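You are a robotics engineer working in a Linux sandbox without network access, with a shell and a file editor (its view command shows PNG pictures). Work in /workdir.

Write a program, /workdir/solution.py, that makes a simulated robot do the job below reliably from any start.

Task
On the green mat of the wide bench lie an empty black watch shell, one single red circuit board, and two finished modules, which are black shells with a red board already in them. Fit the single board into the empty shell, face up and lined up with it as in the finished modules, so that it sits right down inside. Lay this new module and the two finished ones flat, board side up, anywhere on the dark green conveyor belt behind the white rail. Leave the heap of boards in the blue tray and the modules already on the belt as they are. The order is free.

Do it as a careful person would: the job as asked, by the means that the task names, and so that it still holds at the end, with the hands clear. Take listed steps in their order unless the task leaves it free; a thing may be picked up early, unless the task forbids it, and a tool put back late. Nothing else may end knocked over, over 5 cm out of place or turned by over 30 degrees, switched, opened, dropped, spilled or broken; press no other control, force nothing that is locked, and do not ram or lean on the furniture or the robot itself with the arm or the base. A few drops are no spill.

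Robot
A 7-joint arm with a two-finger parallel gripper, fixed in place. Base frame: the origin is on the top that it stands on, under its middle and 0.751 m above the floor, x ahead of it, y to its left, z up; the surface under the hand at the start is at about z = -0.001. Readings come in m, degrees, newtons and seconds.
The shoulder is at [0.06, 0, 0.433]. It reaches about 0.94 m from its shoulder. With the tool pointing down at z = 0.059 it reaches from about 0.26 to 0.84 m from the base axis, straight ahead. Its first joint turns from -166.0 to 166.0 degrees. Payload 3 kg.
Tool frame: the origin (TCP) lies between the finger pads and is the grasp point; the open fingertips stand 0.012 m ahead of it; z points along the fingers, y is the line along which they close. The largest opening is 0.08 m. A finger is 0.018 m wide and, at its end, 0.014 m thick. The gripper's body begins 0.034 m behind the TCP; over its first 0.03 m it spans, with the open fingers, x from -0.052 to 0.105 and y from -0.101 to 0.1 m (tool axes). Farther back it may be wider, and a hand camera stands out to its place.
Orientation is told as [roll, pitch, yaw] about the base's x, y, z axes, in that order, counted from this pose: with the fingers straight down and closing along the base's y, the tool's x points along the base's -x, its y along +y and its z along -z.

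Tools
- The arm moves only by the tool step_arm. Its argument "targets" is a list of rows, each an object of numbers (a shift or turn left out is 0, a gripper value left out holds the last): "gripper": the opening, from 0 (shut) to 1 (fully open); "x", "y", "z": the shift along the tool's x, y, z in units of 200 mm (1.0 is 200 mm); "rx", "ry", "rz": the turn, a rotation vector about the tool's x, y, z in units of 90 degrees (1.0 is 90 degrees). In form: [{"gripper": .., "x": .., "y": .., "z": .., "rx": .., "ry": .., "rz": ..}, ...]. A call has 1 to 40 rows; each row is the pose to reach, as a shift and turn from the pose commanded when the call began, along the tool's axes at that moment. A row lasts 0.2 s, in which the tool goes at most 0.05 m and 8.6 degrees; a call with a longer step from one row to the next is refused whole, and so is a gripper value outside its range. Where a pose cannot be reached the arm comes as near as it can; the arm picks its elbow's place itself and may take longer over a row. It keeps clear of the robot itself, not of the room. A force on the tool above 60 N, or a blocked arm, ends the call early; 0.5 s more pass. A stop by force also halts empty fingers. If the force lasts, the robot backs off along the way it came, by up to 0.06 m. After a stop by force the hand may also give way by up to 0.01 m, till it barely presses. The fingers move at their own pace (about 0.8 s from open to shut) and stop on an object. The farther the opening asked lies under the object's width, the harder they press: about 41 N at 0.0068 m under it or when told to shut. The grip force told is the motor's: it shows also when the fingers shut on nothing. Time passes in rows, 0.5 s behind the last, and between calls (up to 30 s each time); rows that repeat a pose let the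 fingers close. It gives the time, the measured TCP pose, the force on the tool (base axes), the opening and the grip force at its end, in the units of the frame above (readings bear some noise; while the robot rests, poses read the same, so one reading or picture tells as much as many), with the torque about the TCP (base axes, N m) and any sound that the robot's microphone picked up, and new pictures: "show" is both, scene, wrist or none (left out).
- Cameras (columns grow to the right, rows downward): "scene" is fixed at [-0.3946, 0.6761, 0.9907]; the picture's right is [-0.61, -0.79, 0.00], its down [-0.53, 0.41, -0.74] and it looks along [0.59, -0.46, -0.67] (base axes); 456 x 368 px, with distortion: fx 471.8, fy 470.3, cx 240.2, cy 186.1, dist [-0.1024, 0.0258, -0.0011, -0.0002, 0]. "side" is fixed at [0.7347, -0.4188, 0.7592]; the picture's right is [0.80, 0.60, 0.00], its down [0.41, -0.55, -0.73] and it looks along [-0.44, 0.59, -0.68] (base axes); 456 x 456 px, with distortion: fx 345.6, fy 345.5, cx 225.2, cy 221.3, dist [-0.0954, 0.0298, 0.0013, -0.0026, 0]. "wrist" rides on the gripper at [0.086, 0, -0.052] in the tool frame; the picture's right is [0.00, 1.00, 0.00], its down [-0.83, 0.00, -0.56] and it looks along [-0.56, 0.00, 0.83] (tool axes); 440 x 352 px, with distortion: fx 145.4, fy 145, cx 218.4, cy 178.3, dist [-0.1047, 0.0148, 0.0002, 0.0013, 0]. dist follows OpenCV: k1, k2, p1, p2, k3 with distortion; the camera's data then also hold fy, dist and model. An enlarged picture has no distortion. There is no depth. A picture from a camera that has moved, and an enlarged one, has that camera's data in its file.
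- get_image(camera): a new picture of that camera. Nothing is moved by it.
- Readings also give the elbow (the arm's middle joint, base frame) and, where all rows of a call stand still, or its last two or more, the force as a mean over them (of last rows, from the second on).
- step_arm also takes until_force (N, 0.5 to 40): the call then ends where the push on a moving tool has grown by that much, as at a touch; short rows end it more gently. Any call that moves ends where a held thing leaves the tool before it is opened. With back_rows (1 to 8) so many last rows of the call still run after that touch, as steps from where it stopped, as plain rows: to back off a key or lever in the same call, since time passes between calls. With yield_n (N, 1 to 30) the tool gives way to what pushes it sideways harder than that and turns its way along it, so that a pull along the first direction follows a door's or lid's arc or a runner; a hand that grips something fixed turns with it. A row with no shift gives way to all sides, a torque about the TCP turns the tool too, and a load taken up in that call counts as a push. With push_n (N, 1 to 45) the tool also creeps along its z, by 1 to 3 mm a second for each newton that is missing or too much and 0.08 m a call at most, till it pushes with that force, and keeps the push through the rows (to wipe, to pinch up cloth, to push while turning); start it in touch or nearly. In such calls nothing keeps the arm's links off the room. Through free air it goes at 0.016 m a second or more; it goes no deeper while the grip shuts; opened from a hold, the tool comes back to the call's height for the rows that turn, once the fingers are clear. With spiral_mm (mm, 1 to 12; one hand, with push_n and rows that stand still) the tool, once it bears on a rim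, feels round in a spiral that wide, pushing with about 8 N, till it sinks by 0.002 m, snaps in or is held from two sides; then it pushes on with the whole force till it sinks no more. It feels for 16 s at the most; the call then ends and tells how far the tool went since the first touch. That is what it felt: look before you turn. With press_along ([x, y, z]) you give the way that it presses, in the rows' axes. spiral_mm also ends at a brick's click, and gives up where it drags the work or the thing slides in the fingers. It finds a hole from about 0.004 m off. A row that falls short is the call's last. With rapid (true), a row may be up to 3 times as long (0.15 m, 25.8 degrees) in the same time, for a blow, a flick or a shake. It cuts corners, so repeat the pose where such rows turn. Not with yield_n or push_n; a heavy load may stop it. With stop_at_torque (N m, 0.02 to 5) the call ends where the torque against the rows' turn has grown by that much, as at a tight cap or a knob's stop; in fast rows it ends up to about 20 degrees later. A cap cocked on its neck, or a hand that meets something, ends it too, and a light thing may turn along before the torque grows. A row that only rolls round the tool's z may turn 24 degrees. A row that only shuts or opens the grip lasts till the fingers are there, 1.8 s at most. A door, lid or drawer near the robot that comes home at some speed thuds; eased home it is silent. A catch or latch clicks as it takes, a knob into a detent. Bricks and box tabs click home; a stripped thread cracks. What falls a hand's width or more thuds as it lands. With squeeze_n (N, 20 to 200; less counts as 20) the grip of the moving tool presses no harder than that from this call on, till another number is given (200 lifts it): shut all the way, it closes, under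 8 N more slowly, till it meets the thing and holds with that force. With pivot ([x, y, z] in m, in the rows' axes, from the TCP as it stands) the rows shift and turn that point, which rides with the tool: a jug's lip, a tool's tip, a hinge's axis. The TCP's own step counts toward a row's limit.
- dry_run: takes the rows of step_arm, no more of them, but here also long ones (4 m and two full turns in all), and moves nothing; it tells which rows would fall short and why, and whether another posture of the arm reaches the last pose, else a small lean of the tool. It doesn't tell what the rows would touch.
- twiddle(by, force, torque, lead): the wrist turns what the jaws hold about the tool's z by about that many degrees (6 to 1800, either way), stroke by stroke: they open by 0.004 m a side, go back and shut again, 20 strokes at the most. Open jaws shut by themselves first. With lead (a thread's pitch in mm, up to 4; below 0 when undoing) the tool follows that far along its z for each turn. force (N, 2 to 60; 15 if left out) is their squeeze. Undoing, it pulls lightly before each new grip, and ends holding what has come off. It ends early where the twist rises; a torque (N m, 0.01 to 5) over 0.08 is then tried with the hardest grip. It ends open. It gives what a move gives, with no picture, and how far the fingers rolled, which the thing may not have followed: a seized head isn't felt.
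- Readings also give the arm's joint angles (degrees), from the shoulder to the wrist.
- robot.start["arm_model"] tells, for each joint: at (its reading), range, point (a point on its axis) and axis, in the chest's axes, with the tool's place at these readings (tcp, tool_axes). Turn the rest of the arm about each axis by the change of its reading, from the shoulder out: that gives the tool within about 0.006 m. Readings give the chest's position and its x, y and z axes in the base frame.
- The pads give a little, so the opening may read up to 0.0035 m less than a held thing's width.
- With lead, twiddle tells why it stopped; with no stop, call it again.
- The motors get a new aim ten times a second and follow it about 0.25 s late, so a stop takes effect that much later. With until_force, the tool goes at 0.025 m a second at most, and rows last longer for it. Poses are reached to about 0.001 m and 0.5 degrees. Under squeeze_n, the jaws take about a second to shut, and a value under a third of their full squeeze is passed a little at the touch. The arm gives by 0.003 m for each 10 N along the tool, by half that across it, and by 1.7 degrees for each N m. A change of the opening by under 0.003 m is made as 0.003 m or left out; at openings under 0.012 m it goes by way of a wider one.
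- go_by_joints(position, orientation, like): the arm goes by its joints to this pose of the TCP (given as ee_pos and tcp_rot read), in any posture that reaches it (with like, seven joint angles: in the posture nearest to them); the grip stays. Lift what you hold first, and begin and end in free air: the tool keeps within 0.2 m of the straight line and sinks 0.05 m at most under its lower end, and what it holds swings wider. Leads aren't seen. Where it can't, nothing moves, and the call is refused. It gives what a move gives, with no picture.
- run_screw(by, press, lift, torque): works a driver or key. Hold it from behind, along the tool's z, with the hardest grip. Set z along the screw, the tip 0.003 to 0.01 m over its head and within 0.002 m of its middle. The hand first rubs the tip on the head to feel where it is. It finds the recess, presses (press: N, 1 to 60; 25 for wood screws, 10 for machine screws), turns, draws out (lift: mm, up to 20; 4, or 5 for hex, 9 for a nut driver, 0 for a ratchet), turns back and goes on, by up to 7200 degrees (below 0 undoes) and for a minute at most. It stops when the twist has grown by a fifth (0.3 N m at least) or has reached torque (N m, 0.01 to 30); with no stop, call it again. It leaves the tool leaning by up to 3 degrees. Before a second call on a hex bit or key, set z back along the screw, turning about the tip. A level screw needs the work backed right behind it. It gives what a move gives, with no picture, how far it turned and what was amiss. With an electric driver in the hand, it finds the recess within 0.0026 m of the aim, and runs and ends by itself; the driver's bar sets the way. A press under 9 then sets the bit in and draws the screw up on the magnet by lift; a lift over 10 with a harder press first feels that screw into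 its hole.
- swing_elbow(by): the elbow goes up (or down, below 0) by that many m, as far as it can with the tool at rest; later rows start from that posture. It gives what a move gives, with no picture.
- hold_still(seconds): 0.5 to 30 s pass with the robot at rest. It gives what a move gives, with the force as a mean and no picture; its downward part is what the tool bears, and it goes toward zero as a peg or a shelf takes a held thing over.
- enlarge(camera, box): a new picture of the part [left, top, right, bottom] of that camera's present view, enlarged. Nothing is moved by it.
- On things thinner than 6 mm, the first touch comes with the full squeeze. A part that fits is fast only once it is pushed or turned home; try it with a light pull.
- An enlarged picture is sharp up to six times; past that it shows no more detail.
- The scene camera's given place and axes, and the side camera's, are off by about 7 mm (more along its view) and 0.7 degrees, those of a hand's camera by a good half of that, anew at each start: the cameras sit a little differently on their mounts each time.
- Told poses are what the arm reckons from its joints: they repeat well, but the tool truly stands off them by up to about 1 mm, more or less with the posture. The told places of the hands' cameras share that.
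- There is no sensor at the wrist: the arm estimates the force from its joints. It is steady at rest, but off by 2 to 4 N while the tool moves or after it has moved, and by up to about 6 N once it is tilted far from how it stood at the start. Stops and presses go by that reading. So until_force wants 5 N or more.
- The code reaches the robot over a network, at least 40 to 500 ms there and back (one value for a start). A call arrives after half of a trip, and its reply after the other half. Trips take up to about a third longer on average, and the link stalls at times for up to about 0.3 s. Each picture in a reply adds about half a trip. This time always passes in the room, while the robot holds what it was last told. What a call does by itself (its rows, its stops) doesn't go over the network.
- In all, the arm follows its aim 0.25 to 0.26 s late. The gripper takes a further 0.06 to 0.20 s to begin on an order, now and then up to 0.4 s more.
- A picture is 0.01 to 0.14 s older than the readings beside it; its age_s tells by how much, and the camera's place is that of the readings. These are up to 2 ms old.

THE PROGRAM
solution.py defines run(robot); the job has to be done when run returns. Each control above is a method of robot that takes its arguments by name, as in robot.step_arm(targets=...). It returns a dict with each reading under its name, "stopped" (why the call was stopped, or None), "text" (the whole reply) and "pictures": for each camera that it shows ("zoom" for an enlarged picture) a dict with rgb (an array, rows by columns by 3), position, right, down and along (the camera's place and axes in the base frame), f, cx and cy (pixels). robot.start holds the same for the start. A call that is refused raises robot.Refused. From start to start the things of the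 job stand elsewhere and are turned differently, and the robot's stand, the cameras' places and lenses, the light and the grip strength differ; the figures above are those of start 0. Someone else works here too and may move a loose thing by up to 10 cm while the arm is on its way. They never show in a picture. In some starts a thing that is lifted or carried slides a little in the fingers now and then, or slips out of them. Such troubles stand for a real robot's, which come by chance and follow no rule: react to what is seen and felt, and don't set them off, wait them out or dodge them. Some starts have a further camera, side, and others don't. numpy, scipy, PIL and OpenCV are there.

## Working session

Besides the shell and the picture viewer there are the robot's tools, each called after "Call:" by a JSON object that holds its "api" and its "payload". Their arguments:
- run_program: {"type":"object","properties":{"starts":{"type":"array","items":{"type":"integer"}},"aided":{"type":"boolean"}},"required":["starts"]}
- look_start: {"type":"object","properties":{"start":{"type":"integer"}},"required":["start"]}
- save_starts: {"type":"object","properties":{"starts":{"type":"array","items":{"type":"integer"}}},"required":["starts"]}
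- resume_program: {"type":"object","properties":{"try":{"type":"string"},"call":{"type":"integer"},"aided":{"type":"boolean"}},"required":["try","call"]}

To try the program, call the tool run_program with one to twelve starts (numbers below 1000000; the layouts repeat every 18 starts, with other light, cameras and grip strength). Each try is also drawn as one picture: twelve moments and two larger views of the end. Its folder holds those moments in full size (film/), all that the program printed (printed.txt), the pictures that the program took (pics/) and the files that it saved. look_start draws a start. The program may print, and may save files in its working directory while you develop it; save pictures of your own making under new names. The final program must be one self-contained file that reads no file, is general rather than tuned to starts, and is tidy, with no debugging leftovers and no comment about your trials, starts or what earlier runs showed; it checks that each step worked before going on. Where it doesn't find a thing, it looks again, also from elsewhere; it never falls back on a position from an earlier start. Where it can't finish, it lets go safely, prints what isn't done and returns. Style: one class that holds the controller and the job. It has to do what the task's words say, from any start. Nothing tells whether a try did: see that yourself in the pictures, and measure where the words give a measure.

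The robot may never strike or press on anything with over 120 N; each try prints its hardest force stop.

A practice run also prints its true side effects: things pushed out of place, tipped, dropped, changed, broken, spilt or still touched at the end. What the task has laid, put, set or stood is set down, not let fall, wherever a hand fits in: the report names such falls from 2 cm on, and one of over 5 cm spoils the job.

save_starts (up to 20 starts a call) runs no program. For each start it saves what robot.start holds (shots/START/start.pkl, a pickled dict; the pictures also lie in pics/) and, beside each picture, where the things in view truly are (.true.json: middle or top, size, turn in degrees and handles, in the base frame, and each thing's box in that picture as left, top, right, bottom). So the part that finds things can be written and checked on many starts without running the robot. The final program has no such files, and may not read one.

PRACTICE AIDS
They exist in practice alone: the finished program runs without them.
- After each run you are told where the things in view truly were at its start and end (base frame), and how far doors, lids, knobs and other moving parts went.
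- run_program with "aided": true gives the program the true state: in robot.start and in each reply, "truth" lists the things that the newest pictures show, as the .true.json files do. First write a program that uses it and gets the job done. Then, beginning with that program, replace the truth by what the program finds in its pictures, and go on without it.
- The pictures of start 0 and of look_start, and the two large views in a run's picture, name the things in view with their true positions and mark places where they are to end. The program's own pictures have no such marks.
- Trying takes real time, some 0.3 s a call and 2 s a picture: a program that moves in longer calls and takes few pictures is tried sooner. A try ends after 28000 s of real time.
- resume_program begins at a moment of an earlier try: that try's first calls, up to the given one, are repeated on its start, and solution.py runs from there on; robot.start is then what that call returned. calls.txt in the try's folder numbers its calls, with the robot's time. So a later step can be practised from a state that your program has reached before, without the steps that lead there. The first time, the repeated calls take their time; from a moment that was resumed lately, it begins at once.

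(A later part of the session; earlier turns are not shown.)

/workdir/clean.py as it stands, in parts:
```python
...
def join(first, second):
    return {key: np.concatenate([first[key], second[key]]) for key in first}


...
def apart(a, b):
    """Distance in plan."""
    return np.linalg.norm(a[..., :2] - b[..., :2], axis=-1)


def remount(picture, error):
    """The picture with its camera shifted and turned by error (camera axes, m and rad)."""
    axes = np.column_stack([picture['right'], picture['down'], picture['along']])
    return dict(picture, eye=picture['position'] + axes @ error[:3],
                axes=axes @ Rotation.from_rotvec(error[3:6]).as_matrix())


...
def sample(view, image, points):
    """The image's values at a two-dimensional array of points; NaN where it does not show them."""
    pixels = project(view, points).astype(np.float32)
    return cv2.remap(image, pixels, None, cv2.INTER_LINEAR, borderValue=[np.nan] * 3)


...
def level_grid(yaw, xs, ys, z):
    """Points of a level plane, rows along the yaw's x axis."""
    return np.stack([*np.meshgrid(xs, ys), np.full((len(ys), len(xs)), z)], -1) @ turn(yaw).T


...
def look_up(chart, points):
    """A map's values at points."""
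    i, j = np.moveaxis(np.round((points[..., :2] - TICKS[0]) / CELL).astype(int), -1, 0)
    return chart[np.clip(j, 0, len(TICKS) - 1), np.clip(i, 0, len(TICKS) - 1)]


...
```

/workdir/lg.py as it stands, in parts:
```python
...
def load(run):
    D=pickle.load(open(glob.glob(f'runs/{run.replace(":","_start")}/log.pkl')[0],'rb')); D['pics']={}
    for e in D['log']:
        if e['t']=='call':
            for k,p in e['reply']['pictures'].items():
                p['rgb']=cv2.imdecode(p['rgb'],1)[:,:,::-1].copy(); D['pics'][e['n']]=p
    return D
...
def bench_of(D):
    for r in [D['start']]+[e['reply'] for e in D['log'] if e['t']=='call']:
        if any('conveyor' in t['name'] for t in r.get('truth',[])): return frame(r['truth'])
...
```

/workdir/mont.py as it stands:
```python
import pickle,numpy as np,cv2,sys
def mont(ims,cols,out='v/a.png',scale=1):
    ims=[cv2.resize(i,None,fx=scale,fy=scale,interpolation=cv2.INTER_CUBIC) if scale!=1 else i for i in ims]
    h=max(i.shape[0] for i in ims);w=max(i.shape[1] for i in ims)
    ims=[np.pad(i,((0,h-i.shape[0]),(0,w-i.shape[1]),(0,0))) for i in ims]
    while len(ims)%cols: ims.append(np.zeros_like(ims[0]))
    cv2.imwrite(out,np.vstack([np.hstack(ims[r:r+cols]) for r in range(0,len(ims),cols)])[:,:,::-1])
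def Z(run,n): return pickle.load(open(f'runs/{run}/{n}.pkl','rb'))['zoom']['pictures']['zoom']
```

Call:
{"api": "run_program", "payload": {"starts": [4,5,7,1,6,8], "aided": true}}

```text
start 4: the program ran to its end; ended at 282 s after 199 calls; force stops 0; side effects: none; picture: runs/042_start4/film.png
truly, at the start (base frame, m): wet-glued red circuit board middle [0.432, 0.206, 0.003], turned -39.0 degrees; work shell top [0.364, 0.382, 0.003], turned 65.0 degrees; black watch shell middle [0.364, 0.382, 0.003], turned 65.0 degrees; green conveyor belt middle [0.624, 0.548, -0.04], turned -39.0 degrees; wet-glued watch module middle [0.288, 0.291, 0.003], turned -53.0 degrees; cured watch module middle [0.305, 0.003, 0.003], turned -27.0 degrees; light blue tray middle [0.434, 0.548, 0.422], turned -51.0 degrees; small light blue tray middle [0.445, 0.564, 0.429], turned -49.0 degrees; heaped red circuit board middle [0.165, 0.527, 0.079], turned -76.0 degrees; black watch module middle [0.53, 0.455, 0.405], turned 42.0 degrees; heaped red circuit board middle [0.21, 0.537, 0.068], turned 1.0 degrees; heaped red circuit board middle [0.136, 0.494, 0.09], turned 93.0 degrees; red circuit board middle [0.526, 0.465, 0.428], turned 165.0 degrees; fitted red circuit board middle [0.534, 0.468, 0.416], turned 42.0 degrees; heaped red circuit board middle [0.173, 0.573, 0.077], turned -107.0 degrees; heaped red circuit board middle [0.156, 0.512, 0.075], turned 71.0 degrees
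truly, at the end (base frame, m): wet-glued red circuit board middle [0.492, 0.489, 0.002], turned 141.0 degrees; work shell top [0.507, 0.486, -0.001], turned 141.0 degrees; black watch shell middle [0.507, 0.486, -0.001], turned 141.0 degrees; green conveyor belt middle [0.624, 0.548, -0.04], turned -39.0 degrees; wet-glued watch module middle [0.599, 0.394, -0.001], turned -38.0 degrees; cured watch module middle [0.437, 0.543, -0.001], turned 141.0 degrees; black watch module middle [0.553, 0.425, 0.409], turned -46.0 degrees; black watch module middle [0.53, 0.455, 0.405], turned 42.0 degrees; red circuit board middle [0.526, 0.465, 0.428], turned 165.0 degrees; fitted red circuit board middle [0.567, 0.422, 0.409], turned -46.0 degrees; fitted red circuit board middle [0.534, 0.468, 0.416], turned 42.0 degrees; fitted red circuit board middle [0.602, 0.366, 0.407], turned -51.0 degrees; black watch module middle [0.599, 0.381, 0.405], turned -51.0 degrees; red circuit board middle [0.569, 0.422, 0.432], turned 111.0 degrees; light blue tray middle [0.434, 0.548, 0.422], turned -51.0 degrees; black watch module middle [0.576, 0.45, 0.412], turned -43.0 degrees
truly, parts that move: slide table of the press slides from 0 (shut) to 75 (open) mm: 0 at the start, 0 to 0 on the way, 0 at the end; ram of the press slides from 0 (shut) to 41 (open) mm: 0 at the start, 0 to 0 on the way, 0 at the end; press lever turns from 0 (shut) to 88 (open) degrees: -0 at the start, -0 to -0 on the way, -0 at the end
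faked shell 270
wall 336 cpu 24

start 5: the program ran to its end; ended at 309 s after 200 calls; force stops 0; side effects: none; picture: runs/042_start5/film.png
truly, at the start (base frame, m): wet-glued red circuit board middle [0.524, -0.047, 0.002], turned -136.0 degrees; work shell top [0.753, -0.036, 0.002], turned 60.0 degrees; black watch shell middle [0.753, -0.036, 0.002], turned 60.0 degrees; green conveyor belt middle [0.837, -0.283, -0.041], turned -136.0 degrees; wet-glued watch module middle [0.628, 0.085, 0.002], turned -150.0 degrees; cured watch module middle [0.341, 0.106, 0.002], turned -124.0 degrees; bonded red circuit board middle [0.339, 0.091, 0.005], turned -124.0 degrees; wet-glued red circuit board middle [0.621, 0.072, 0.005], turned -150.0 degrees; ram of the press middle [0.215, -0.052, 0.154], slid to 0.0 (shut 0.0, open 0.041); press lever middle [0.215, -0.104, 0.26], turned to -0.0 degrees (shut 0.0, open 88.0); heaped red circuit board middle [0.706, 0.317, 0.065], turned -154.0 degrees; heaped red circuit board middle [0.757, 0.259, 0.083], turned -79.0 degrees; heaped red circuit board middle [0.699, 0.331, 0.049], turned -145.0 degrees; heaped red circuit board middle [0.766, 0.271, 0.087], turned 26.0 degrees; heaped red circuit board middle [0.726, 0.332, 0.076], turned -85.0 degrees; heaped red circuit board middle [0.718, 0.326, 0.075], turned -77.0 degrees
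truly, at the end (base frame, m): wet-glued red circuit board middle [0.767, -0.177, 0.001], turned 43.0 degrees; work shell top [0.762, -0.191, -0.002], turned 42.0 degrees; black watch shell middle [0.762, -0.191, -0.002], turned 42.0 degrees; green conveyor belt middle [0.837, -0.283, -0.041], turned -136.0 degrees; wet-glued watch module middle [0.722, -0.251, -0.002], turned 133.0 degrees; cured watch module middle [0.647, -0.286, -0.002], turned -47.0 degrees; black watch module middle [0.726, -0.196, 0.408], turned -144.0 degrees; fitted red circuit board middle [0.721, -0.209, 0.408], turned -144.0 degrees; black watch module middle [0.759, -0.177, 0.404], turned -55.0 degrees; fitted red circuit board middle [0.66, -0.237, 0.406], turned -149.0 degrees; red circuit board middle [0.769, -0.174, 0.427], turned 67.0 degrees; black watch module middle [0.676, -0.236, 0.404], turned -149.0 degrees; red circuit board middle [0.721, -0.212, 0.431], turned 14.0 degrees; black watch module middle [0.747, -0.222, 0.411], turned -141.0 degrees; fitted red circuit board middle [0.733, -0.229, 0.41], turned -141.0 degrees; black watch module middle [0.755, -0.218, 0.424], turned -94.0 degrees
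truly, parts that move: ram of the press slides from 0 (shut) to 41 (open) mm: 0 at the start, 0 to 0 on the way, 0 at the end; press lever turns from 0 (shut) to 88 (open) degrees: -0 at the start, -0 to -0 on the way, -0 at the end; slide table of the press slides from 0 (shut) to 75 (open) mm: 0 at the start, 0 to 0 on the way, 0 at the end
faked shell 180
wall 325 cpu 24

start 7: the program ran to its end; ended at 315 s after 221 calls; force stops 0; side effects: none; picture: runs/042_start7/film.png
truly, at the start (base frame, m): wet-glued red circuit board middle [0.43, 0.289, -0.001], turned -91.0 degrees; work shell top [0.527, 0.459, -0.001], turned 31.0 degrees; black watch shell middle [0.527, 0.459, 0.0], turned 31.0 degrees; green conveyor belt middle [0.817, 0.347, -0.044], turned -91.0 degrees; wet-glued watch module middle [0.409, 0.455, 0.0], turned -105.0 degrees; cured watch module middle [0.192, 0.265, 0.0], turned -79.0 degrees; bonded red circuit board middle [0.202, 0.253, 0.002], turned -79.0 degrees; heaped red circuit board middle [0.298, 0.673, 0.062], turned -109.0 degrees; wet-glued red circuit board middle [0.413, 0.441, 0.002], turned -105.0 degrees; heaped red circuit board middle [0.283, 0.678, 0.047], turned -99.0 degrees; heaped red circuit board middle [0.301, 0.697, 0.073], turned -39.0 degrees; heaped red circuit board middle [0.3, 0.689, 0.073], turned -31.0 degrees; heaped red circuit board middle [0.272, 0.702, 0.067], turned -76.0 degrees; heaped red circuit board middle [0.375, 0.669, 0.08], turned -34.0 degrees; heaped red circuit board middle [0.373, 0.684, 0.084], turned 71.0 degrees; heaped red circuit board middle [0.336, 0.697, 0.074], turned 176.0 degrees
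truly, at the end (base frame, m): wet-glued red circuit board middle [0.685, 0.384, -0.002], turned 90.0 degrees; work shell top [0.693, 0.371, -0.005], turned 90.0 degrees; black watch shell middle [0.693, 0.371, -0.004], turned 90.0 degrees; green conveyor belt middle [0.817, 0.347, -0.044], turned -91.0 degrees; wet-glued watch module middle [0.688, 0.271, -0.004], turned 89.0 degrees; cured watch module middle [0.704, 0.201, -0.004], turned 179.0 degrees; black watch module middle [0.677, 0.328, 0.405], turned -98.0 degrees; fitted red circuit board middle [0.683, 0.315, 0.406], turned -98.0 degrees; red circuit board middle [0.692, 0.374, 0.424], turned 112.0 degrees; fitted red circuit board middle [0.661, 0.253, 0.403], turned -103.0 degrees; black watch module middle [0.671, 0.264, 0.401], turned -103.0 degrees; red circuit board middle [0.685, 0.313, 0.428], turned 59.0 degrees; black watch module middle [0.714, 0.333, 0.421], turned -48.0 degrees; fitted red circuit board middle [0.706, 0.31, 0.407], turned -95.0 degrees; fitted red circuit board middle [0.703, 0.288, 0.422], turned 83.0 degrees; fitted red circuit board middle [0.704, 0.254, 0.408], turned -133.0 degrees
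truly, parts that move: press lever turns from 0 (shut) to 88 (open) degrees: -0 at the start, -0 to -0 on the way, -0 at the end; ram of the press slides from 0 (shut) to 41 (open) mm: 0 at the start, 0 to 0 on the way, 0 at the end; slide table of the press slides from 0 (shut) to 75 (open) mm: 0 at the start, 0 to 0 on the way, 0 at the end
faked shell 150
Trouble: a part slipped out of the fingers.
wall 333 cpu 25

start 1: the program ran to its end; ended at 304 s after 200 calls; force stops 0; side effects: none; picture: runs/042_start1/film.png
truly, at the start (base frame, m): wet-glued red circuit board middle [0.453, 0.161, -0.004], turned -47.0 degrees; work shell top [0.452, 0.304, -0.004], turned 94.0 degrees; black watch shell middle [0.452, 0.304, -0.004], turned 94.0 degrees; green conveyor belt middle [0.693, 0.471, -0.047], turned -47.0 degrees; wet-glued watch module middle [0.323, 0.267, -0.004], turned -61.0 degrees; cured watch module middle [0.297, -0.02, -0.004], turned -35.0 degrees; wet-glued red circuit board middle [0.336, 0.259, -0.001], turned -61.0 degrees; heaped red circuit board middle [0.15, 0.398, 0.077], turned 10.0 degrees; heaped red circuit board middle [0.138, 0.407, 0.081], turned 115.0 degrees; black watch module middle [0.586, 0.394, 0.398], turned 34.0 degrees; light blue tray middle [0.504, 0.499, 0.415], turned -59.0 degrees; heaped red circuit board middle [0.176, 0.442, 0.066], turned 56.0 degrees; red circuit board middle [0.583, 0.404, 0.421], turned 156.0 degrees; heaped red circuit board middle [0.209, 0.469, 0.062], turned -104.0 degrees; black watch module middle [0.604, 0.361, 0.402], turned -54.0 degrees; heaped red circuit board middle [0.202, 0.49, 0.083], turned 85.0 degrees
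truly, at the end (base frame, m): wet-glued red circuit board middle [0.564, 0.417, -0.005], turned 133.0 degrees; work shell top [0.579, 0.412, -0.008], turned 132.0 degrees; black watch shell middle [0.579, 0.412, -0.008], turned 132.0 degrees; green conveyor belt middle [0.693, 0.471, -0.047], turned -47.0 degrees; wet-glued watch module middle [0.652, 0.318, -0.008], turned -47.0 degrees; cured watch module middle [0.516, 0.477, -0.008], turned 133.0 degrees; black watch module middle [0.604, 0.361, 0.402], turned -54.0 degrees; fitted red circuit board middle [0.618, 0.356, 0.402], turned -54.0 degrees; black watch module middle [0.586, 0.394, 0.398], turned 34.0 degrees; red circuit board middle [0.583, 0.404, 0.421], turned 156.0 degrees; fitted red circuit board middle [0.644, 0.295, 0.4], turned -59.0 degrees; black watch module middle [0.644, 0.311, 0.398], turned -59.0 degrees; fitted red circuit board middle [0.592, 0.406, 0.409], turned 34.0 degrees; red circuit board middle [0.62, 0.356, 0.425], turned 103.0 degrees; black watch module middle [0.631, 0.382, 0.405], turned -52.0 degrees; black watch module middle [0.627, 0.389, 0.418], turned -5.0 degrees
truly, parts that move: slide table of the press slides from 0 (shut) to 75 (open) mm: 0 at the start, 0 to 0 on the way, 0 at the end; ram of the press slides from 0 (shut) to 41 (open) mm: 0 at the start, 0 to 0 on the way, 0 at the end; press lever turns from 0 (shut) to 88 (open) degrees: -0 at the start, -0 to -0 on the way, -0 at the end
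faked board 210
Trouble: the board is not where it was.
wall 337 cpu 29

start 6: the program ran to its end; ended at 804 s after 533 calls; force stops 7, the hardest at 95 N; side effects: none; picture: runs/042_start6/film.png
truly, at the start (base frame, m): wet-glued red circuit board middle [0.413, 0.34, 0.003], turned -88.0 degrees; work shell top [0.524, 0.515, 0.003], turned -52.0 degrees; black watch shell middle [0.524, 0.515, 0.004], turned -52.0 degrees; green conveyor belt middle [0.797, 0.415, -0.04], turned -88.0 degrees; wet-glued watch module middle [0.385, 0.505, 0.004], turned -102.0 degrees; cured watch module middle [0.176, 0.305, 0.004], turned -76.0 degrees; ram of the press middle [0.21, 0.106, 0.155], slid to 0.0 (shut 0.0, open 0.041); press lever middle [0.249, 0.071, 0.261], turned to -0.0 degrees (shut 0.0, open 88.0); bonded red circuit board middle [0.186, 0.294, 0.006], turned -76.0 degrees; slide table of the press middle [0.198, 0.106, 0.022], slid to 0.0 (shut 0.0, open 0.075); wet-glued red circuit board middle [0.389, 0.491, 0.006], turned -102.0 degrees; fitted red circuit board middle [0.645, 0.314, 0.408], turned -101.0 degrees; black watch module middle [0.655, 0.326, 0.406], turned -101.0 degrees; black watch module middle [0.658, 0.39, 0.41], turned -96.0 degrees; fitted red circuit board middle [0.665, 0.377, 0.41], turned -96.0 degrees; black watch module middle [0.666, 0.427, 0.406], turned -7.0 degrees
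truly, at the end (base frame, m): wet-glued red circuit board middle [0.674, 0.409, 0.002], turned 91.0 degrees; work shell top [0.682, 0.396, -0.001], turned 91.0 degrees; black watch shell middle [0.682, 0.396, 0.0], turned 91.0 degrees; green conveyor belt middle [0.797, 0.415, -0.04], turned -88.0 degrees; wet-glued watch module middle [0.684, 0.295, 0.0], turned 91.0 degrees; cured watch module middle [0.2, 0.36, 0.004], turned -79.0 degrees; bonded red circuit board middle [0.21, 0.348, 0.006], turned -79.0 degrees; slide table of the press middle [0.198, 0.106, 0.022], slid to 0.0 (shut 0.0, open 0.075); ram of the press middle [0.21, 0.106, 0.155], slid to 0.0 (shut 0.0, open 0.041); press lever middle [0.249, 0.071, 0.261], turned to -0.0 degrees (shut 0.0, open 88.0); heaped red circuit board middle [0.264, 0.718, 0.066], turned -106.0 degrees; heaped red circuit board middle [0.249, 0.722, 0.051], turned -97.0 degrees; heaped red circuit board middle [0.266, 0.742, 0.077], turned -37.0 degrees; heaped red circuit board middle [0.265, 0.733, 0.077], turned -29.0 degrees; heaped red circuit board middle [0.244, 0.74, 0.049], turned -152.0 degrees; heaped red circuit board middle [0.341, 0.717, 0.084], turned -31.0 degrees
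truly, parts that move: ram of the press slides from 0 (shut) to 41 (open) mm: 0 at the start, 0 to 0 on the way, 0 at the end; press lever turns from 0 (shut) to 88 (open) degrees: -0 at the start, -0 to -0 on the way, -0 at the end; slide table of the press slides from 0 (shut) to 75 (open) mm: 0 at the start, 0 to 0 on the way, 0 at the end
faked board 330
Trouble: the board is not where it was.
Trouble: a move was stopped.
Trouble: a move was stopped.
Trouble: a move was stopped.
Trouble: a move was stopped.
Trouble: a move was stopped.
Trouble: a pose is out of reach.
Trouble: a move was stopped.
Trouble: a move was stopped.
Not done: 2 of 3 modules are laid on the belt, and 1 parts were last seen off it.
wall 868 cpu 45

start 8: the program ran to its end; ended at 286 s after 195 calls; force stops 0; side effects: none; picture: runs/042_start8/film.png
truly, at the start (base frame, m): wet-glued red circuit board middle [0.453, 0.146, -0.005], turned -46.0 degrees; work shell top [0.439, 0.315, -0.005], turned -123.0 degrees; black watch shell middle [0.439, 0.315, -0.004], turned -123.0 degrees; green conveyor belt middle [0.69, 0.459, -0.048], turned -46.0 degrees; wet-glued watch module middle [0.322, 0.25, -0.004], turned -60.0 degrees; cured watch module middle [0.3, -0.038, -0.004], turned -34.0 degrees; heaped red circuit board middle [0.148, 0.379, 0.076], turned 11.0 degrees; heaped red circuit board middle [0.136, 0.388, 0.08], turned 116.0 degrees; light blue tray middle [0.501, 0.484, 0.415], turned -58.0 degrees; heaped red circuit board middle [0.173, 0.423, 0.065], turned 57.0 degrees; heaped red circuit board middle [0.206, 0.45, 0.062], turned -103.0 degrees; heaped red circuit board middle [0.199, 0.471, 0.083], turned 85.0 degrees; heaped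 red circuit board middle [0.178, 0.436, 0.058], turned 52.0 degrees; heaped red circuit board middle [0.176, 0.426, 0.054], turned 112.0 degrees; black watch module middle [0.584, 0.38, 0.398], turned 35.0 degrees; heaped red circuit board middle [0.232, 0.5, 0.071], turned -84.0 degrees
truly, at the end (base frame, m): wet-glued red circuit board middle [0.554, 0.408, -0.006], turned 134.0 degrees; work shell top [0.569, 0.404, -0.009], turned 134.0 degrees; black watch shell middle [0.569, 0.404, -0.008], turned 134.0 degrees; green conveyor belt middle [0.69, 0.459, -0.048], turned -46.0 degrees; wet-glued watch module middle [0.638, 0.317, -0.008], turned -46.0 degrees; cured watch module middle [0.507, 0.468, -0.008], turned 134.0 degrees; black watch module middle [0.603, 0.347, 0.401], turned -54.0 degrees; black watch module middle [0.584, 0.38, 0.398], turned 35.0 degrees; red circuit board middle [0.581, 0.39, 0.42], turned 157.0 degrees; fitted red circuit board middle [0.616, 0.342, 0.402], turned -54.0 degrees; fitted red circuit board middle [0.643, 0.282, 0.399], turned -59.0 degrees; black watch module middle [0.643, 0.297, 0.397], turned -59.0 degrees; fitted red circuit board middle [0.589, 0.392, 0.408], turned 35.0 degrees; red circuit board middle [0.618, 0.342, 0.424], turned 103.0 degrees; black watch module middle [0.629, 0.368, 0.404], turned -51.0 degrees; light blue tray middle [0.501, 0.484, 0.415], turned -58.0 degrees
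truly, parts that move: slide table of the press slides from 0 (shut) to 75 (open) mm: 0 at the start, 0 to 0 on the way, 0 at the end; ram of the press slides from 0 (shut) to 41 (open) mm: 0 at the start, 0 to 0 on the way, 0 at the end; press lever turns from 0 (shut) to 88 (open) degrees: -0 at the start, -0 to -0 on the way, -0 at the end
faked module 60
Trouble: the module is not where it was.
wall 326 cpu 23
```

```bash
cd /workdir && cat tr.py lg.py; python - <<'EOF'
import pickle, numpy as np
L=pickle.load(open('runs/042_start6/log.pkl','rb'))['log']
on=False;n=0
for e in L:
    if e['t']=='call' and 'ee_pos' in e['reply'] and e['reply']['stopped'] and 'as much as was asked' not in e['reply']['stopped']:
        r=e['reply']; print(e['n'],r['time'],e['ctx'],r['ee_pos'],r['tcp_rot'],r['wrist_force'],r['joint angles'],r['stopped'][:200])
EOF
```

```text
from lg import *
for run in sys.argv[1:]:
    D=load(run); n=0; last=[]; fr=bench_of(D); worst=(9,); print('==',run)
    for e in D['log']:
        n=e.get('n',n)
        if e['t']=='refused': print(n,'REFUSED',e['name'],e['text'][:150])
        if e['t']=='call' and 'ee_pos' in e['reply']:
            r=e['reply']
            if fr:
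                k,c=min(arm.clearance(D['start'],r['joint angles'],fr).items(),key=lambda k:k[1]); worst=min(worst,(c[0],k,n))
            if r['stopped'] and ('feel_down' not in e['ctx'] or 'left' in r['stopped']): print(n,'/'.join(e['ctx'][-2:]),len(e['kw'].get('targets',[])),r['stopped'][:50])
        if e['t']=='fn':
            if e['name'] in('search','fit') and not isinstance(e['out'],str):
                last.append((n,e['name'][0]+e['args'][1][0]+'%.2f'%e['out'][e['name']=='fit']))
            if e['name']=='proud': print(n,'proud',fm(e['out']*1000 if not isinstance(e['out'],str) else e['out']))
            if e['name']=='calibrate': print(n,'cal',fm(np.r_[e['state']['mount'][:3],np.degrees(e['state']['mount'][3:])]),'%.3f'%e['state']['scale'],*[g[::2].round(2) for g in e['state'].get('gains',{}).values()])
            if isinstance(e['out'],str) and e['out'].startswith('raised') and not e['ctx'] and 'slipped' not in e['out']:
                print(n,e['out'][7:],' '.join(f'{a}:{b}' for a,b in last[-4:]))
    print('clear',worst)
import pickle,sys,glob,numpy as np,cv2
import arm
from bench import frame
from mont import mont
def load(run):
    D=pickle.load(open(glob.glob(f'runs/{run.replace(":","_start")}/log.pkl')[0],'rb')); D['pics']={}
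    for e in D['log']:
        if e['t']=='call':
            for k,p in e['reply']['pictures'].items():
                p['rgb']=cv2.imdecode(p['rgb'],1)[:,:,::-1].copy(); D['pics'][e['n']]=p
    return D
def fm(x):
    if isinstance(x,np.ndarray) and x.shape==(6,): return '[%.1f %.1f %.1f|%.1f %.1f %.1f]'%(*(x[:3]*1000),*x[3:])
    if isinstance(x,np.ndarray): return '['+' '.join('%.0f'%(v*1000) for v in x.ravel()[:4])+']'
    if isinstance(x,(float,np.floating)): return '%.3g'%x
    if isinstance(x,dict): return ' '.join(fm(v) if k!='pic' else f'#{v}' for k,v in x.items())
    if isinstance(x,list): return ','.join(fm(v) for v in x if not isinstance(v,str) or v!='{}')
    return str(x)
def bench_of(D):
    for r in [D['start']]+[e['reply'] for e in D['log'] if e['t']=='call']:
        if any('conveyor' in t['name'] for t in r.get('truth',[])): return frame(r['truth'])
def show(D,a=0,b=9999,names=None,calls=True):
    n=0; fr=bench_of(D)
    for e in D['log']:
        n=e.get('n',n)
        if not a<=n<=b: continue
        if e['t']=='refused': print(n,'REFUSED',e['name'],e['text'][:200])
        elif e['t']=='call':
            r=e['reply']
            if 'ee_pos' in r and (calls or (r['stopped'] and 'feel_down' not in e['ctx'])):
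                cl=min(arm.clearance(D['start'],r['joint angles'],fr).items(),key=lambda k:k[1]) if fr else None
                snd=[l for l in r['text'].split('\n') if 'sound' in l or 'click' in l or 'thud' in l]
                print(n,'t%.0f'%r['time'],e['name'][:4],'/'.join(e['ctx'][-2:]),{k:v for k,v in e['kw'].items() if k in('until_force','push_n')} or '',fm(np.r_[r['ee_pos'],r['tcp_rot'][::-1]]),'o%.1f'%(r['opening']*1000),'F',np.round(r['wrist_force']).astype(int),'q357',np.round(r['joint angles'][2::2]).astype(int),cl if cl and cl[1][0]<.03 else '',(r['stopped'] or '')[:75],snd or '')
        elif names is None and e['name'] in('measure','board_at','shell_under','seating','survey','belt_place','calibrate') or names and e['name'] in names or (isinstance(e['out'],str) and e['out'].startswith('raised') and len(e['ctx'])<=1):
            print('  ',n,e['name'],fm(e['args'])[:70] if names else '','->',fm(e['out']), (fm(np.r_[e['state']['mount'][:3],np.degrees(e['state']['mount'][3:])]),e['state']['scale'],e['state']['mat']) if e['name']=='calibrate' else '')
if __name__=='__main__':
    D=load(sys.argv[1]); A=sys.argv[2:]
    if A and A[0]=='p':
        ims=[]
        for n in A[1:]:
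            im=D['pics'][int(n)]['rgb'].copy(); cv2.putText(im,n,(4,20),0,.7,(255,255,0),2); ims.append(im)
        mont(ims,min(4,len(ims)))
    elif A: show(D,int(A[0]),int(A[1]),A[2].split(',') if len(A)>2 else None,len(A)<4)
    else: show(D,calls=False)
214 299.8 ['work', 'deliver', 'travel'] [0.5757, 0.2253, 0.0325] [1.8, 5.2, -178.9] [-4.6, 0.9, -2.1] [27.8, 47.6, -3.9, 118.7, -5.2, 9.9, -150.6] stopped in row 9: the force on the tool passed its limit at 78 N (the readings are from after the stop); the commanded pose is now the measured one
256 367.9 ['work', 'deliver', 'travel'] [0.5777, 0.2275, 0.0319] [2.1, 4.3, -178.5] [-1.0, 2.2, -1.7] [31.4, 48.1, -6.1, 117.6, 3.9, 11.6, -157.9] stopped in row 9: the force on the tool passed its limit at 88 N (the readings are from after the stop); the commanded pose is now the measured one
298 436.0 ['work', 'deliver', 'travel'] [0.5787, 0.225, 0.0339] [1.3, 4.2, -179.6] [-4.8, -0.4, 1.5] [25.9, 47.5, -2.4, 117.9, -5.7, 11.5, -150.5] stopped in row 9: the force on the tool passed its limit at 80 N (the readings are from after the stop); the commanded pose is now the measured one
342 505.9 ['work', 'deliver', 'travel'] [0.579, 0.224, 0.0338] [1.4, 4.2, 179.8] [-1.4, 2.5, 0.0] [26.7, 47.5, -3.0, 117.9, -3.9, 11.5, -151.3] stopped in row 9: the force on the tool passed its limit at 90 N (the readings are from after the stop); the commanded pose is now the measured one
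389 578.9 ['work', 'deliver', 'travel'] [0.5778, 0.2262, 0.033] [2.1, 4.4, -178.7] [-0.8, 0.2, -1.5] [27.4, 47.6, -3.5, 117.8, -5.4, 11.4, -150.9] stopped in row 9: the force on the tool passed its limit at 89 N (the readings are from after the stop); the commanded pose is now the measured one
479 713.2 ['work', 'deliver', 'travel'] [0.5626, 0.2221, 0.0366] [-0.1, 0.1, -172.3] [-1.7, 0.0, -0.7] [21.0, 45.9, 2.1, 119.5, -5.8, 14.6, -159.7] stopped in row 7: the force on the tool passed its limit at 60 N (the readings are from after the stop); the commanded pose is now the measured one
522 782.7 ['work', 'deliver', 'travel'] [0.5783, 0.2251, 0.033] [1.7, 4.2, -179.3] [-1.6, -0.5, -1.9] [26.6, 47.6, -3.0, 117.8, -5.1, 11.6, -150.9] stopped in row 9: the force on the tool passed its limit at 95 N (the readings are from after the stop); the commanded pose is now the measured one
```

View /workdir/runs/042_start6/film.png

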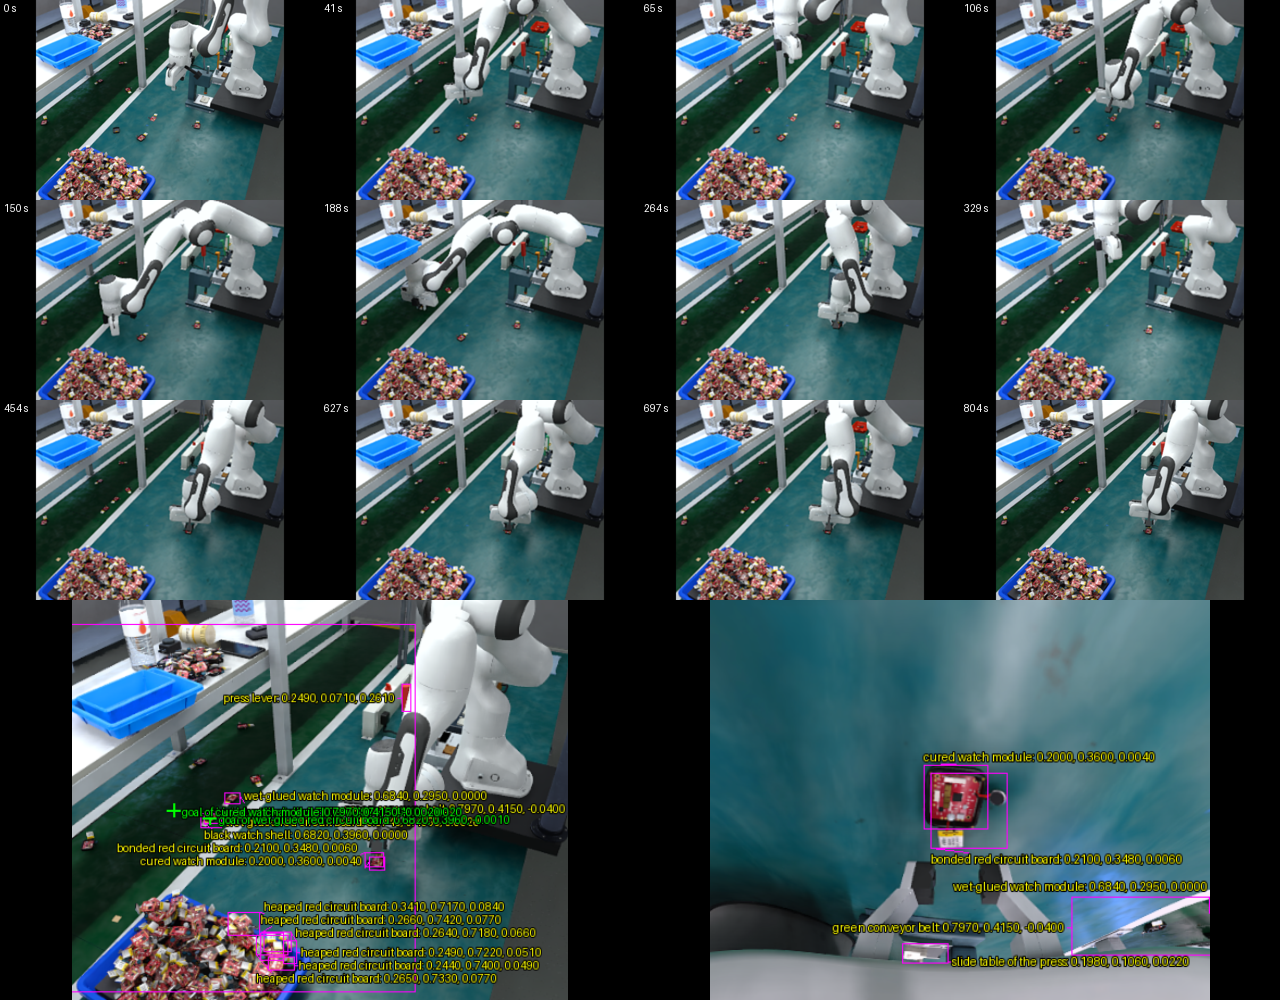

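```bash
cd /workdir && python lg.py 042:6 205 216; cat t_chart.py; cat bench.py; cat arm.py
```

```text
205 t281 step take/grip  [207.0 325.7 12.7|-69.1 0.0 0.5] o30.0 F [0 0 0] q357 [15 49 91]   
206 t283 step grip/jaws  [207.1 325.2 12.8|-69.0 0.5 0.5] o16.0 F [-1 -1  0] q357 [16 48 91]   
207 t284 step take/rise  [206.9 325.0 38.3|-69.0 0.5 0.5] o16.0 F [ 0  0 -1] q357 [14 51 91]   
   208 board_at  -> [198.2 356.9 30.2|-76.7 0.4 0.0] 
   208 shell_under  -> [198.1 357.2 34.2|-76.7 0.3 0.0] 
   208 belt_place  -> [701.6 235.8 25.6|181.1 0.0 0.0] 
209 t286 step deliver/travel  [208.2 348.7 38.2|-69.0 -0.1 0.0] o16.0 F [0 0 0] q357 [ 6 52 93]   
210 t290 step deliver/travel  [371.1 274.9 38.4|74.6 0.2 0.0] o16.0 F [ 0 -1 -1] q357 [ -1 -26 -12] ('press', (0.019, 'j6'))  
211 t294 step deliver/travel  [500.0 216.4 37.5|-171.3 0.0 -0.2] o16.0 F [0 0 0] q357 [  22  -60 -120]   
212 t296 go_b pose_elbow/take_posture  [500.1 216.1 37.9|-171.3 0.1 -0.1] o16.0 F [-1  0 -1] q357 [   8  -33 -137]   
213 t298 go_b pose_elbow/take_posture  [499.9 216.2 37.5|-171.3 -0.3 -0.3] o16.0 F [ 0 -1  0] q357 [   1   -4 -160]   
214 t300 step deliver/travel  [575.7 225.3 32.5|-178.9 5.2 1.8] o16.0 F [-5  1 -2] q357 [  -4   -5 -151]  stopped in row 9: the force on the tool passed its limit at 78 N (the readi 
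   214 deliver  -> raised a move was stopped 
   214 work  -> raised a move was stopped 
215 t301 step travel/rise  [576.9 224.6 38.2|-178.3 4.5 1.4] o16.0 F [-1  0 -2] q357 [  -3   -6 -152]   
216 t302 step travel/rise  [576.2 225.9 38.0|-178.8 4.7 1.9] o16.0 F [-1 -1 -1] q357 [  -4   -6 -151]   
import pickle,time
from clean import *
from mont import mont
from bench import truth,frame
ims=[]
for s in range(9):
    D=pickle.load(open(f'runs/007_start{s}/survey.pkl','rb'))
    j=WatchJob(SimpleNamespace(start=D['start'])); j.rail=D['rail'][:2]
    views=[j.wide_view('wrist',f['pictures']['wrist']) for f,z in D['views']]
    t=time.time(); j.chart(views); c,M,yaw,z=frame(truth(s))
    j.middle=c+M.T@[0,-.42]; spots=[]
    j.identify=lambda spot,r: spots.append(spot)
    j.scan(views[0],[],[])
    print(s,'rail err %.1f %.4f'%(wrap(j.rail[0]-yaw),j.depth(c)-0.2),'%.1fs'%(time.time()-t),[tuple(np.round(M@(p[:2]-c),2).tolist()) for p in spots])
    g=level_grid(yaw,(M@c)[0]+np.arange(-.55,.55,.003),(M@c)[1]+np.arange(0,-.9,-.003),0)
    im=np.nan_to_num(np.nanmean([sample(v,v['scenery'],g) for v in views],0)).astype(np.uint8)
    r=look_up(j.room,g); im[r==0,0]=200; im[np.abs(r-.18)<.003]=255; im[look_up(j.gap,g)==0,2]=255
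    for p in spots: im[apart(g,p)<.006]=(255,255,0)
    ims.append(im)
mont(ims,5)
j.read(dict(D['start'])); t=time.time(); print(solve_joints(j.model,j.joints,np.array([.6,.2,.04])-j.chest,turn(20)@TOOL_DOWN,-45),time.time()-t)
import pickle,json,sys,os,numpy as np
def truth(s):
    out=[];seen=set()
    for c in ['scene','wrist','side']:
        f=f'shots/{s}/pics/000_{c}.true.json'
        if not os.path.exists(f): continue
        for th in json.load(open(f))['things']:
            p=th.get('centre',th.get('top')); k=(th['name'],tuple(p))
            if k not in seen: seen.add(k); out.append(th)
    return out
def frame(T):
    b=[t for t in T if 'conveyor' in t['name']][0]
    a=np.radians(b['yaw']); c=np.array(b['centre'][:2]); M=np.array([[np.cos(a),np.sin(a)],[-np.sin(a),np.cos(a)]])
    return c,M,b['yaw'],b['foot_top_z'][1]
if __name__=='__main__':
  for s in sorted(map(int,os.listdir('shots'))):
    d=pickle.load(open(f'shots/{s}/start.pkl','rb')); T=truth(s); c,M,yaw,z=frame(T)
    f=lambda p:np.round(M@(np.array(p[:2])-c),3)
    txt=f"{s:3d} z{z:.3f} yaw{yaw:5.0f} base{f([0,0])} tcp{f(d['ee_pos'])} {d['ee_pos'][2]:.2f} {len(d['pictures'])}"
    for nm in ['black watch shell','wet-glued watch module','cured watch module']:
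        for t in T:
            if t['name']==nm: txt+=f" {nm[:3]}{f(t['centre'])}{(t['yaw']-yaw+180)%360-180:.0f} t{t['tilt']} {t['size'][0]}"
    w=d['pictures']['wrist']; txt+=f" f{w['f']} {w['rgb'].shape[:2]}"
    print(txt)
import pickle,numpy as np
from scipy.spatial.transform import Rotation as Rot
from bench import truth,frame
def chain(start,q):
    m=start['arm_model']; J=[dict(at=a,point=p,axis=x) for a,p,x in zip(m['at'],m['point'],m['axis'])]
    R=np.eye(3); t=np.zeros(3); P=[];A=[]
    for j,a in zip(J,q):
        p=R@np.array(j['point'])+t; ax=R@np.array(j['axis']); ax/=np.linalg.norm(ax)
        P.append(p+start['chest position']);A.append(ax)
        Q=Rot.from_rotvec(ax*np.radians(a-j['at'])).as_matrix()
        R=Q@R; t=Q@(t-p)+p
    return np.array(P),np.array(A),R@np.array(m['tcp'])+t+start['chest position']
def closest(p,a,q,b):
    s=np.linalg.lstsq(np.c_[a,-b],q-p,rcond=None)[0]; return p+s[0]*a
def spheres(start,q):
    P,A,tcp=chain(start,q)
    W=closest(P[4],A[4],P[5],A[5]); up=A[4]*np.sign(A[4]@(P[3]-W))
    P0,A0,_=chain(start,[0,0,0,150,0,25,0]); left=A[5]*np.sign(A0[5][1])
    S=[]
    for s in np.linspace(.21,.31,4): S.append((W+s*up,.06,'fore'))
    for s in np.linspace(.03,.2,8): S.append((W+s*up+left*(.095-.15*s),.035,'plate'))
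    for s in np.linspace(-.01,.08,4): S.append((W+left*s,.052,'j6'))
    F=closest(P[6],A[6],P[5],A[5]); tz=(F-tcp)/np.linalg.norm(F-tcp)
    for s in np.linspace(-.08,.04,5): S.append((F+s*tz,.046,'j7'))
    E=closest(P[3],A[3],P[2],A[2]); Sh=closest(P[1],A[1],P[0],A[0])
    for s in (-.055,0,.055): S.append((E+s*A[3],.06,'elbow'))
    ua=A[2]*np.sign(A[2]@(E-Sh))
    for s in np.linspace(.07,.24,5): S.append((Sh+s*ua,.06,'upper'))
    return S
BOX={'shelf':([-2,-.21,.37],[2,.3,.405]),'press':([.26,-.62,0],[.33,-.51,.25]),'lever':([.315,-.57,.2],[.34,-.535,.36]),'post':([.28,-.21,0],[.31,-.18,.4])}
def clearance(start,q,fr):
    c,M,yaw,z=fr; out={}
    for p,r,n in spheres(start,q):
        b=np.r_[M@(p[:2]-c),p[2]-z-.004]
        for k,(lo,hi) in BOX.items():
            d=np.linalg.norm(b-np.clip(b,lo,hi))-r
            if d<out.get(k,(9,))[0]: out[k]=(round(float(d),3),n)
    return out
def ik(start,p,yaw,q3=0):
    from scipy.optimize import least_squares
    def f(x):
        q=np.r_[x[:2],q3,x[2:],0]; P,A,t=chain(start,q); return np.r_[(t-p)*10,A[6][:2]]
    x=least_squares(f,[np.degrees(np.arctan2(p[1],p[0])),50,110,0,20]).x
    return np.r_[x[:2],q3,x[2:],0]
if __name__=='__main__':
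    st=pickle.load(open('shots/0/start.pkl','rb')); fr=frame(truth(0))
    for n,q in [('belt free',[15.4,58.7,22.2,98.2,-38.5,31.2,0]),('blocked',[26.5,36.1,0.1,120.1,18.2,47.3,0]),('blocked',[25.9,48.8,4.5,104.0,15.5,58.1,0]),('blocked',[29.3,41.0,4.8,116.0,8.7,41.9,0]),('free',[26.1,51.5,4.4,102.2,15.5,57.3,0]),('free',[36.3,32.6,1.5,131.8,-3.4,15.8,0])]: print(n,clearance(st,q,fr)['shelf'])
    for s in (0,2,6)+tuple(s for s in range(18) if (frame(truth(s))[1]@frame(truth(s))[0])[0]>.3)[:1]:
        st=pickle.load(open(f'shots/{s}/start.pkl','rb')); fr=c,M,yaw,z=frame(truth(s)); print(s,-M@c)
        for u,v in ((-.1,-.115),(0,-.115),(.12,-.115),(-.1,-.135),(-.1,-.16),(-.1,-.2),(.1,-.624)):
            p=np.r_[c+M.T@[u,v],z+.004+.04]
            print(u,v,'r %.2f'%np.hypot(*p[:2]),[min(clearance(st,ik(st,p,0,q3),fr).items(),key=lambda k:k[1]) for q3 in (-25,0,25)],ik(st,p,0).round())
```

```bash
cd /workdir && cat t_map.py; cat > t_post.py <<'EOF'
from lg import *
import clean as C
out=[]
for d in sorted(glob.glob('runs/0[2-4]*/log.pkl')):
    D=pickle.load(open(d,'rb')); fr=bench_of(D)
    if not fr or D['room'] is None: continue
    c,M,yaw,z=fr
    post=c+M.T@[.295,-.195]
    pl=[e for e in D['log'] if e['t']=='fn' and e['name']=='belt_place' and not isinstance(e['out'],str)]
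    out.append('%s r%.0f u%s'%(d[5:-8].replace('_start',':'),1000*C.look_up(D['room'],post),'%.2f'%max([(M@(e['out'][:2]-c))[0] for e in pl],default=0)))
print('; '.join(out))
EOF
python t_post.py
```

```text
from t_surv import *
from bench import truth,frame
CELL=0.004
def disc(r):
    n=round(r/CELL); return cv2.getStructuringElement(cv2.MORPH_ELLIPSE,(2*n+1,2*n+1))
def ground(view,grid):
    plan=sample(view,view['scenery'],grid)
    seen=np.isfinite(plan[...,0])
    tone=np.log(np.nan_to_num(plan)+15)
    tone=cv2.GaussianBlur(tone,(3,3),0.7)
    rough=cv2.morphologyEx(tone,cv2.MORPH_GRADIENT,disc(0.008))
    green=tone[...,1]-tone[...,0]
    bare=seen&(green>0.06)&(rough[...,1]<0.22)
    bare=cv2.morphologyEx(bare.astype(np.uint8),cv2.MORPH_OPEN,disc(0.016))
    n,lab,st,_=cv2.connectedComponentsWithStats(bare)
    bare=(lab>0)&(st[lab,4]*CELL**2>0.03)
    # spots
    u8=np.nan_to_num(plan).astype(np.uint8)
    back=np.log(cv2.medianBlur(u8,21).astype(np.float32)+15)
    d=tone-back
    odd=np.maximum(np.minimum(d[...,0]-d[...,1],-green+0.25),-d[...,1])
    return plan,bare,odd*seen,seen
ims=[]
for s in map(int,sys.argv[1:]):
    c0,M,yaw,z=frame(truth(s)); o=M@c0
    grid=level_grid(yaw,o[0]+np.arange(-.55,.55,CELL),o[1]+np.arange(0,-.9,-CELL),0)
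    tot=0
    for full,zs in D[s]['views']:
        p=full['pictures']['wrist']; v=remount(p,np.zeros(6)); v['scenery']=p['rgb'].astype(np.float32); v['scenery'][205:]=np.nan
        plan,bare,odd,seen=ground(v,grid); tot=tot|bare
        im=np.nan_to_num(plan).astype(np.uint8); im[~bare,0]=200
        ims.append(im)
    ims.append(np.dstack([np.clip(odd*400,0,255).astype(np.uint8)]*3))
    tall=cv2.morphologyEx((~tot.astype(bool)).astype(np.uint8),cv2.MORPH_OPEN,disc(0.045))
    ims.append(np.dstack([tall*255,tot.astype(np.uint8)*255,tall*0]))
mont(ims,5,scale=1.25)
021:26 r20 u0.07; 021:32 r32 u0.14; 021:40 r44 u0.02; 021:43 r41 u0.13; 021:49 r36 u0.07; 021:50 r36 u0.13; 022:36 r40 u0.00; 022:38 r30 u0.00; 022:42 r28 u0.00; 023:30 r24 u0.07; 023:35 r34 u0.13; 023:58 r32 u0.02; 023:59 r27 u0.15; 023:62 r20 u0.02; 023:69 r28 u0.15; 023:70 r37 u0.04; 023:74 r34 u0.14; 028:13 r27 u0.07; 028:3 r29 u0.14; 028:35 r30 u0.06; 028:4 r39 u0.13; 028:59 r23 u0.14; 028:62 r20 u0.04; 029:11 r38 u0.15; 029:13 r27 u0.07; 029:24 r22 u0.15; 029:35 r30 u0.14; 029:59 r27 u0.14; 029:70 r37 u0.07; 030:75 r25 u0.10; 030:76 r34 u0.08; 030:77 r41 u0.13; 030:79 r38 u0.15; 030:81 r24 u0.09; 030:82 r33 u0.16; 030:83 r32 u0.08; 030:85 r36 u0.11; 031:77 r38 u0.15; 031:82 r28 u0.15; 031:83 r29 u0.13; 031:85 r32 u0.13; 033:100 r36 u0.15; 033:105 r32 u0.14; 033:108 r45 u0.05; 033:110 r34 u0.15; 041:100 r36 u0.15; 041:105 r32 u0.13; 041:108 r45 u0.05; 041:117 r30 u0.16; 041:120 r28 u-0.01; 041:85 r36 u0.12; 042:1 r37 u0.08; 042:4 r36 u0.08; 042:5 r34 u0.14; 042:6 r38 u0.18; 042:7 r28 u0.15; 042:8 r29 u0.07
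```

```bash
cd /workdir && cat > t_room.py <<'EOF'
from lg import *
import clean as C
ims=[]
for run in sys.argv[1:]:
    D=load(run); c,M,yaw,z=bench_of(D)
    ch=[e for e in D['log'] if e['t']=='fn' and e['name']=='chart'][-1]
    views=[]
    for a in ch['args'][0]:
        p=D['pics'][a['pic']]; v=C.remount(p,np.zeros(6)); v['scenery']=p['rgb'].astype(np.float32); v['scenery'][205:]=np.nan; views.append(v)
    g=C.level_grid(yaw,(M@c)[0]+np.arange(-.5,.55,.002),(M@c)[1]+np.arange(0,-.75,-.002),0)
    im=np.nan_to_num(np.nanmean([C.sample(v,v['scenery'],g) for v in views],0)).astype(np.uint8)
    r=C.look_up(D['room'],g); im[r==0,0]=200; im[np.abs(r-.18)<.002]=255; im[C.look_up(D['gap'],g)==0,2]=255
    for e in D['log']:
        if e['t']=='call' and 'ee_pos' in e['reply'] and e['reply']['ee_pos'][2]<.1:
            im[C.apart(g,np.array(e['reply']['ee_pos']))<.004]=(255,0,0) if 'limit' in str(e['reply']['stopped']) else (255,255,0)
        if e['t']=='fn' and e['name']=='belt_place': im[C.apart(g,e['out'])<.006]=(0,255,255)
    ims.append(im)
mont(ims,min(len(ims),3))
EOF
python t_room.py 042:6 041:117 2>/dev/null; cat mont.py
```

```text
import pickle,numpy as np,cv2,sys
def mont(ims,cols,out='v/a.png',scale=1):
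    ims=[cv2.resize(i,None,fx=scale,fy=scale,interpolation=cv2.INTER_CUBIC) if scale!=1 else i for i in ims]
    h=max(i.shape[0] for i in ims);w=max(i.shape[1] for i in ims)
    ims=[np.pad(i,((0,h-i.shape[0]),(0,w-i.shape[1]),(0,0))) for i in ims]
    while len(ims)%cols: ims.append(np.zeros_like(ims[0]))
    cv2.imwrite(out,np.vstack([np.hstack(ims[r:r+cols]) for r in range(0,len(ims),cols)])[:,:,::-1])
def Z(run,n): return pickle.load(open(f'runs/{run}/{n}.pkl','rb'))['zoom']['pictures']['zoom']
```

View /workdir/v/a.png

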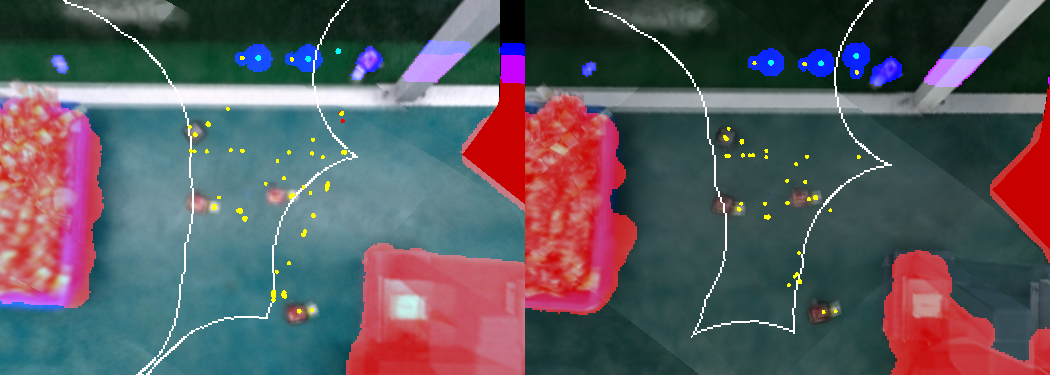

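```bash
cd /workdir && cat > t_foot.py <<'EOF'
from lg import *
import clean as C
from types import SimpleNamespace
from multiprocessing import Pool
def get(d):
    D=pickle.load(open(d,'rb')); fr=bench_of(D)
    if not fr or D['room'] is None: return
    ch=[e for e in D['log'] if e['t']=='fn' and e['name']=='chart']
    ids=[a['pic'] for e in ch for a in e['args'][0]]
    pics={e['n']:dict(p,rgb=cv2.imdecode(p['rgb'],1)[:,:,::-1].copy()) for e in D['log'] if e['t']=='call' and e['n'] in ids for p in e['reply']['pictures'].values()}
    sv=[e for e in D['log'] if e['t']=='fn' and e['name']=='survey'][0]
    bp=[e for e in D['log'] if e['t']=='fn' and e['name']=='belt_place']
    return dict(name=d[5:-8].replace('_start',':'),start=D['start'],fr=fr,pics=[pics[i] for i in ids],state=ch[-1]['state'],rail0=ch[0]['state']['rail'],parts=sv['out'],bp=bp)
if __name__=='__main__':
    R=[r for r in Pool(4).map(get,sorted(glob.glob('runs/0[2-4]*/log.pkl'))) if r]
    pickle.dump(R,open('charts.pkl','wb')); print(len(R))
    ims=[]
    for r in R:
        if r['name'] in('042:6','042:4','041:120'):
            c,M,yaw,z=r['fr']; g=C.level_grid(yaw,(M@c)[0]+np.arange(-.5,.55,.003),(M@c)[1]+np.arange(0,-.6,-.003),0)
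            for p in r['pics'][1:]:
                v=C.remount(p,np.zeros(6)); s=p['rgb'].astype(np.float32); s[205:]=np.nan
                im=np.nan_to_num(C.sample(v,s,g)).astype(np.uint8); im[C.apart(g,v['eye'])<.008]=(255,255,0); im[C.apart(g,c+M.T@[.28,-.21])<.005]=(255,0,0); ims.append(im)
    mont(ims,3)
EOF
python t_foot.py; nproc
```

```text
57
2
```

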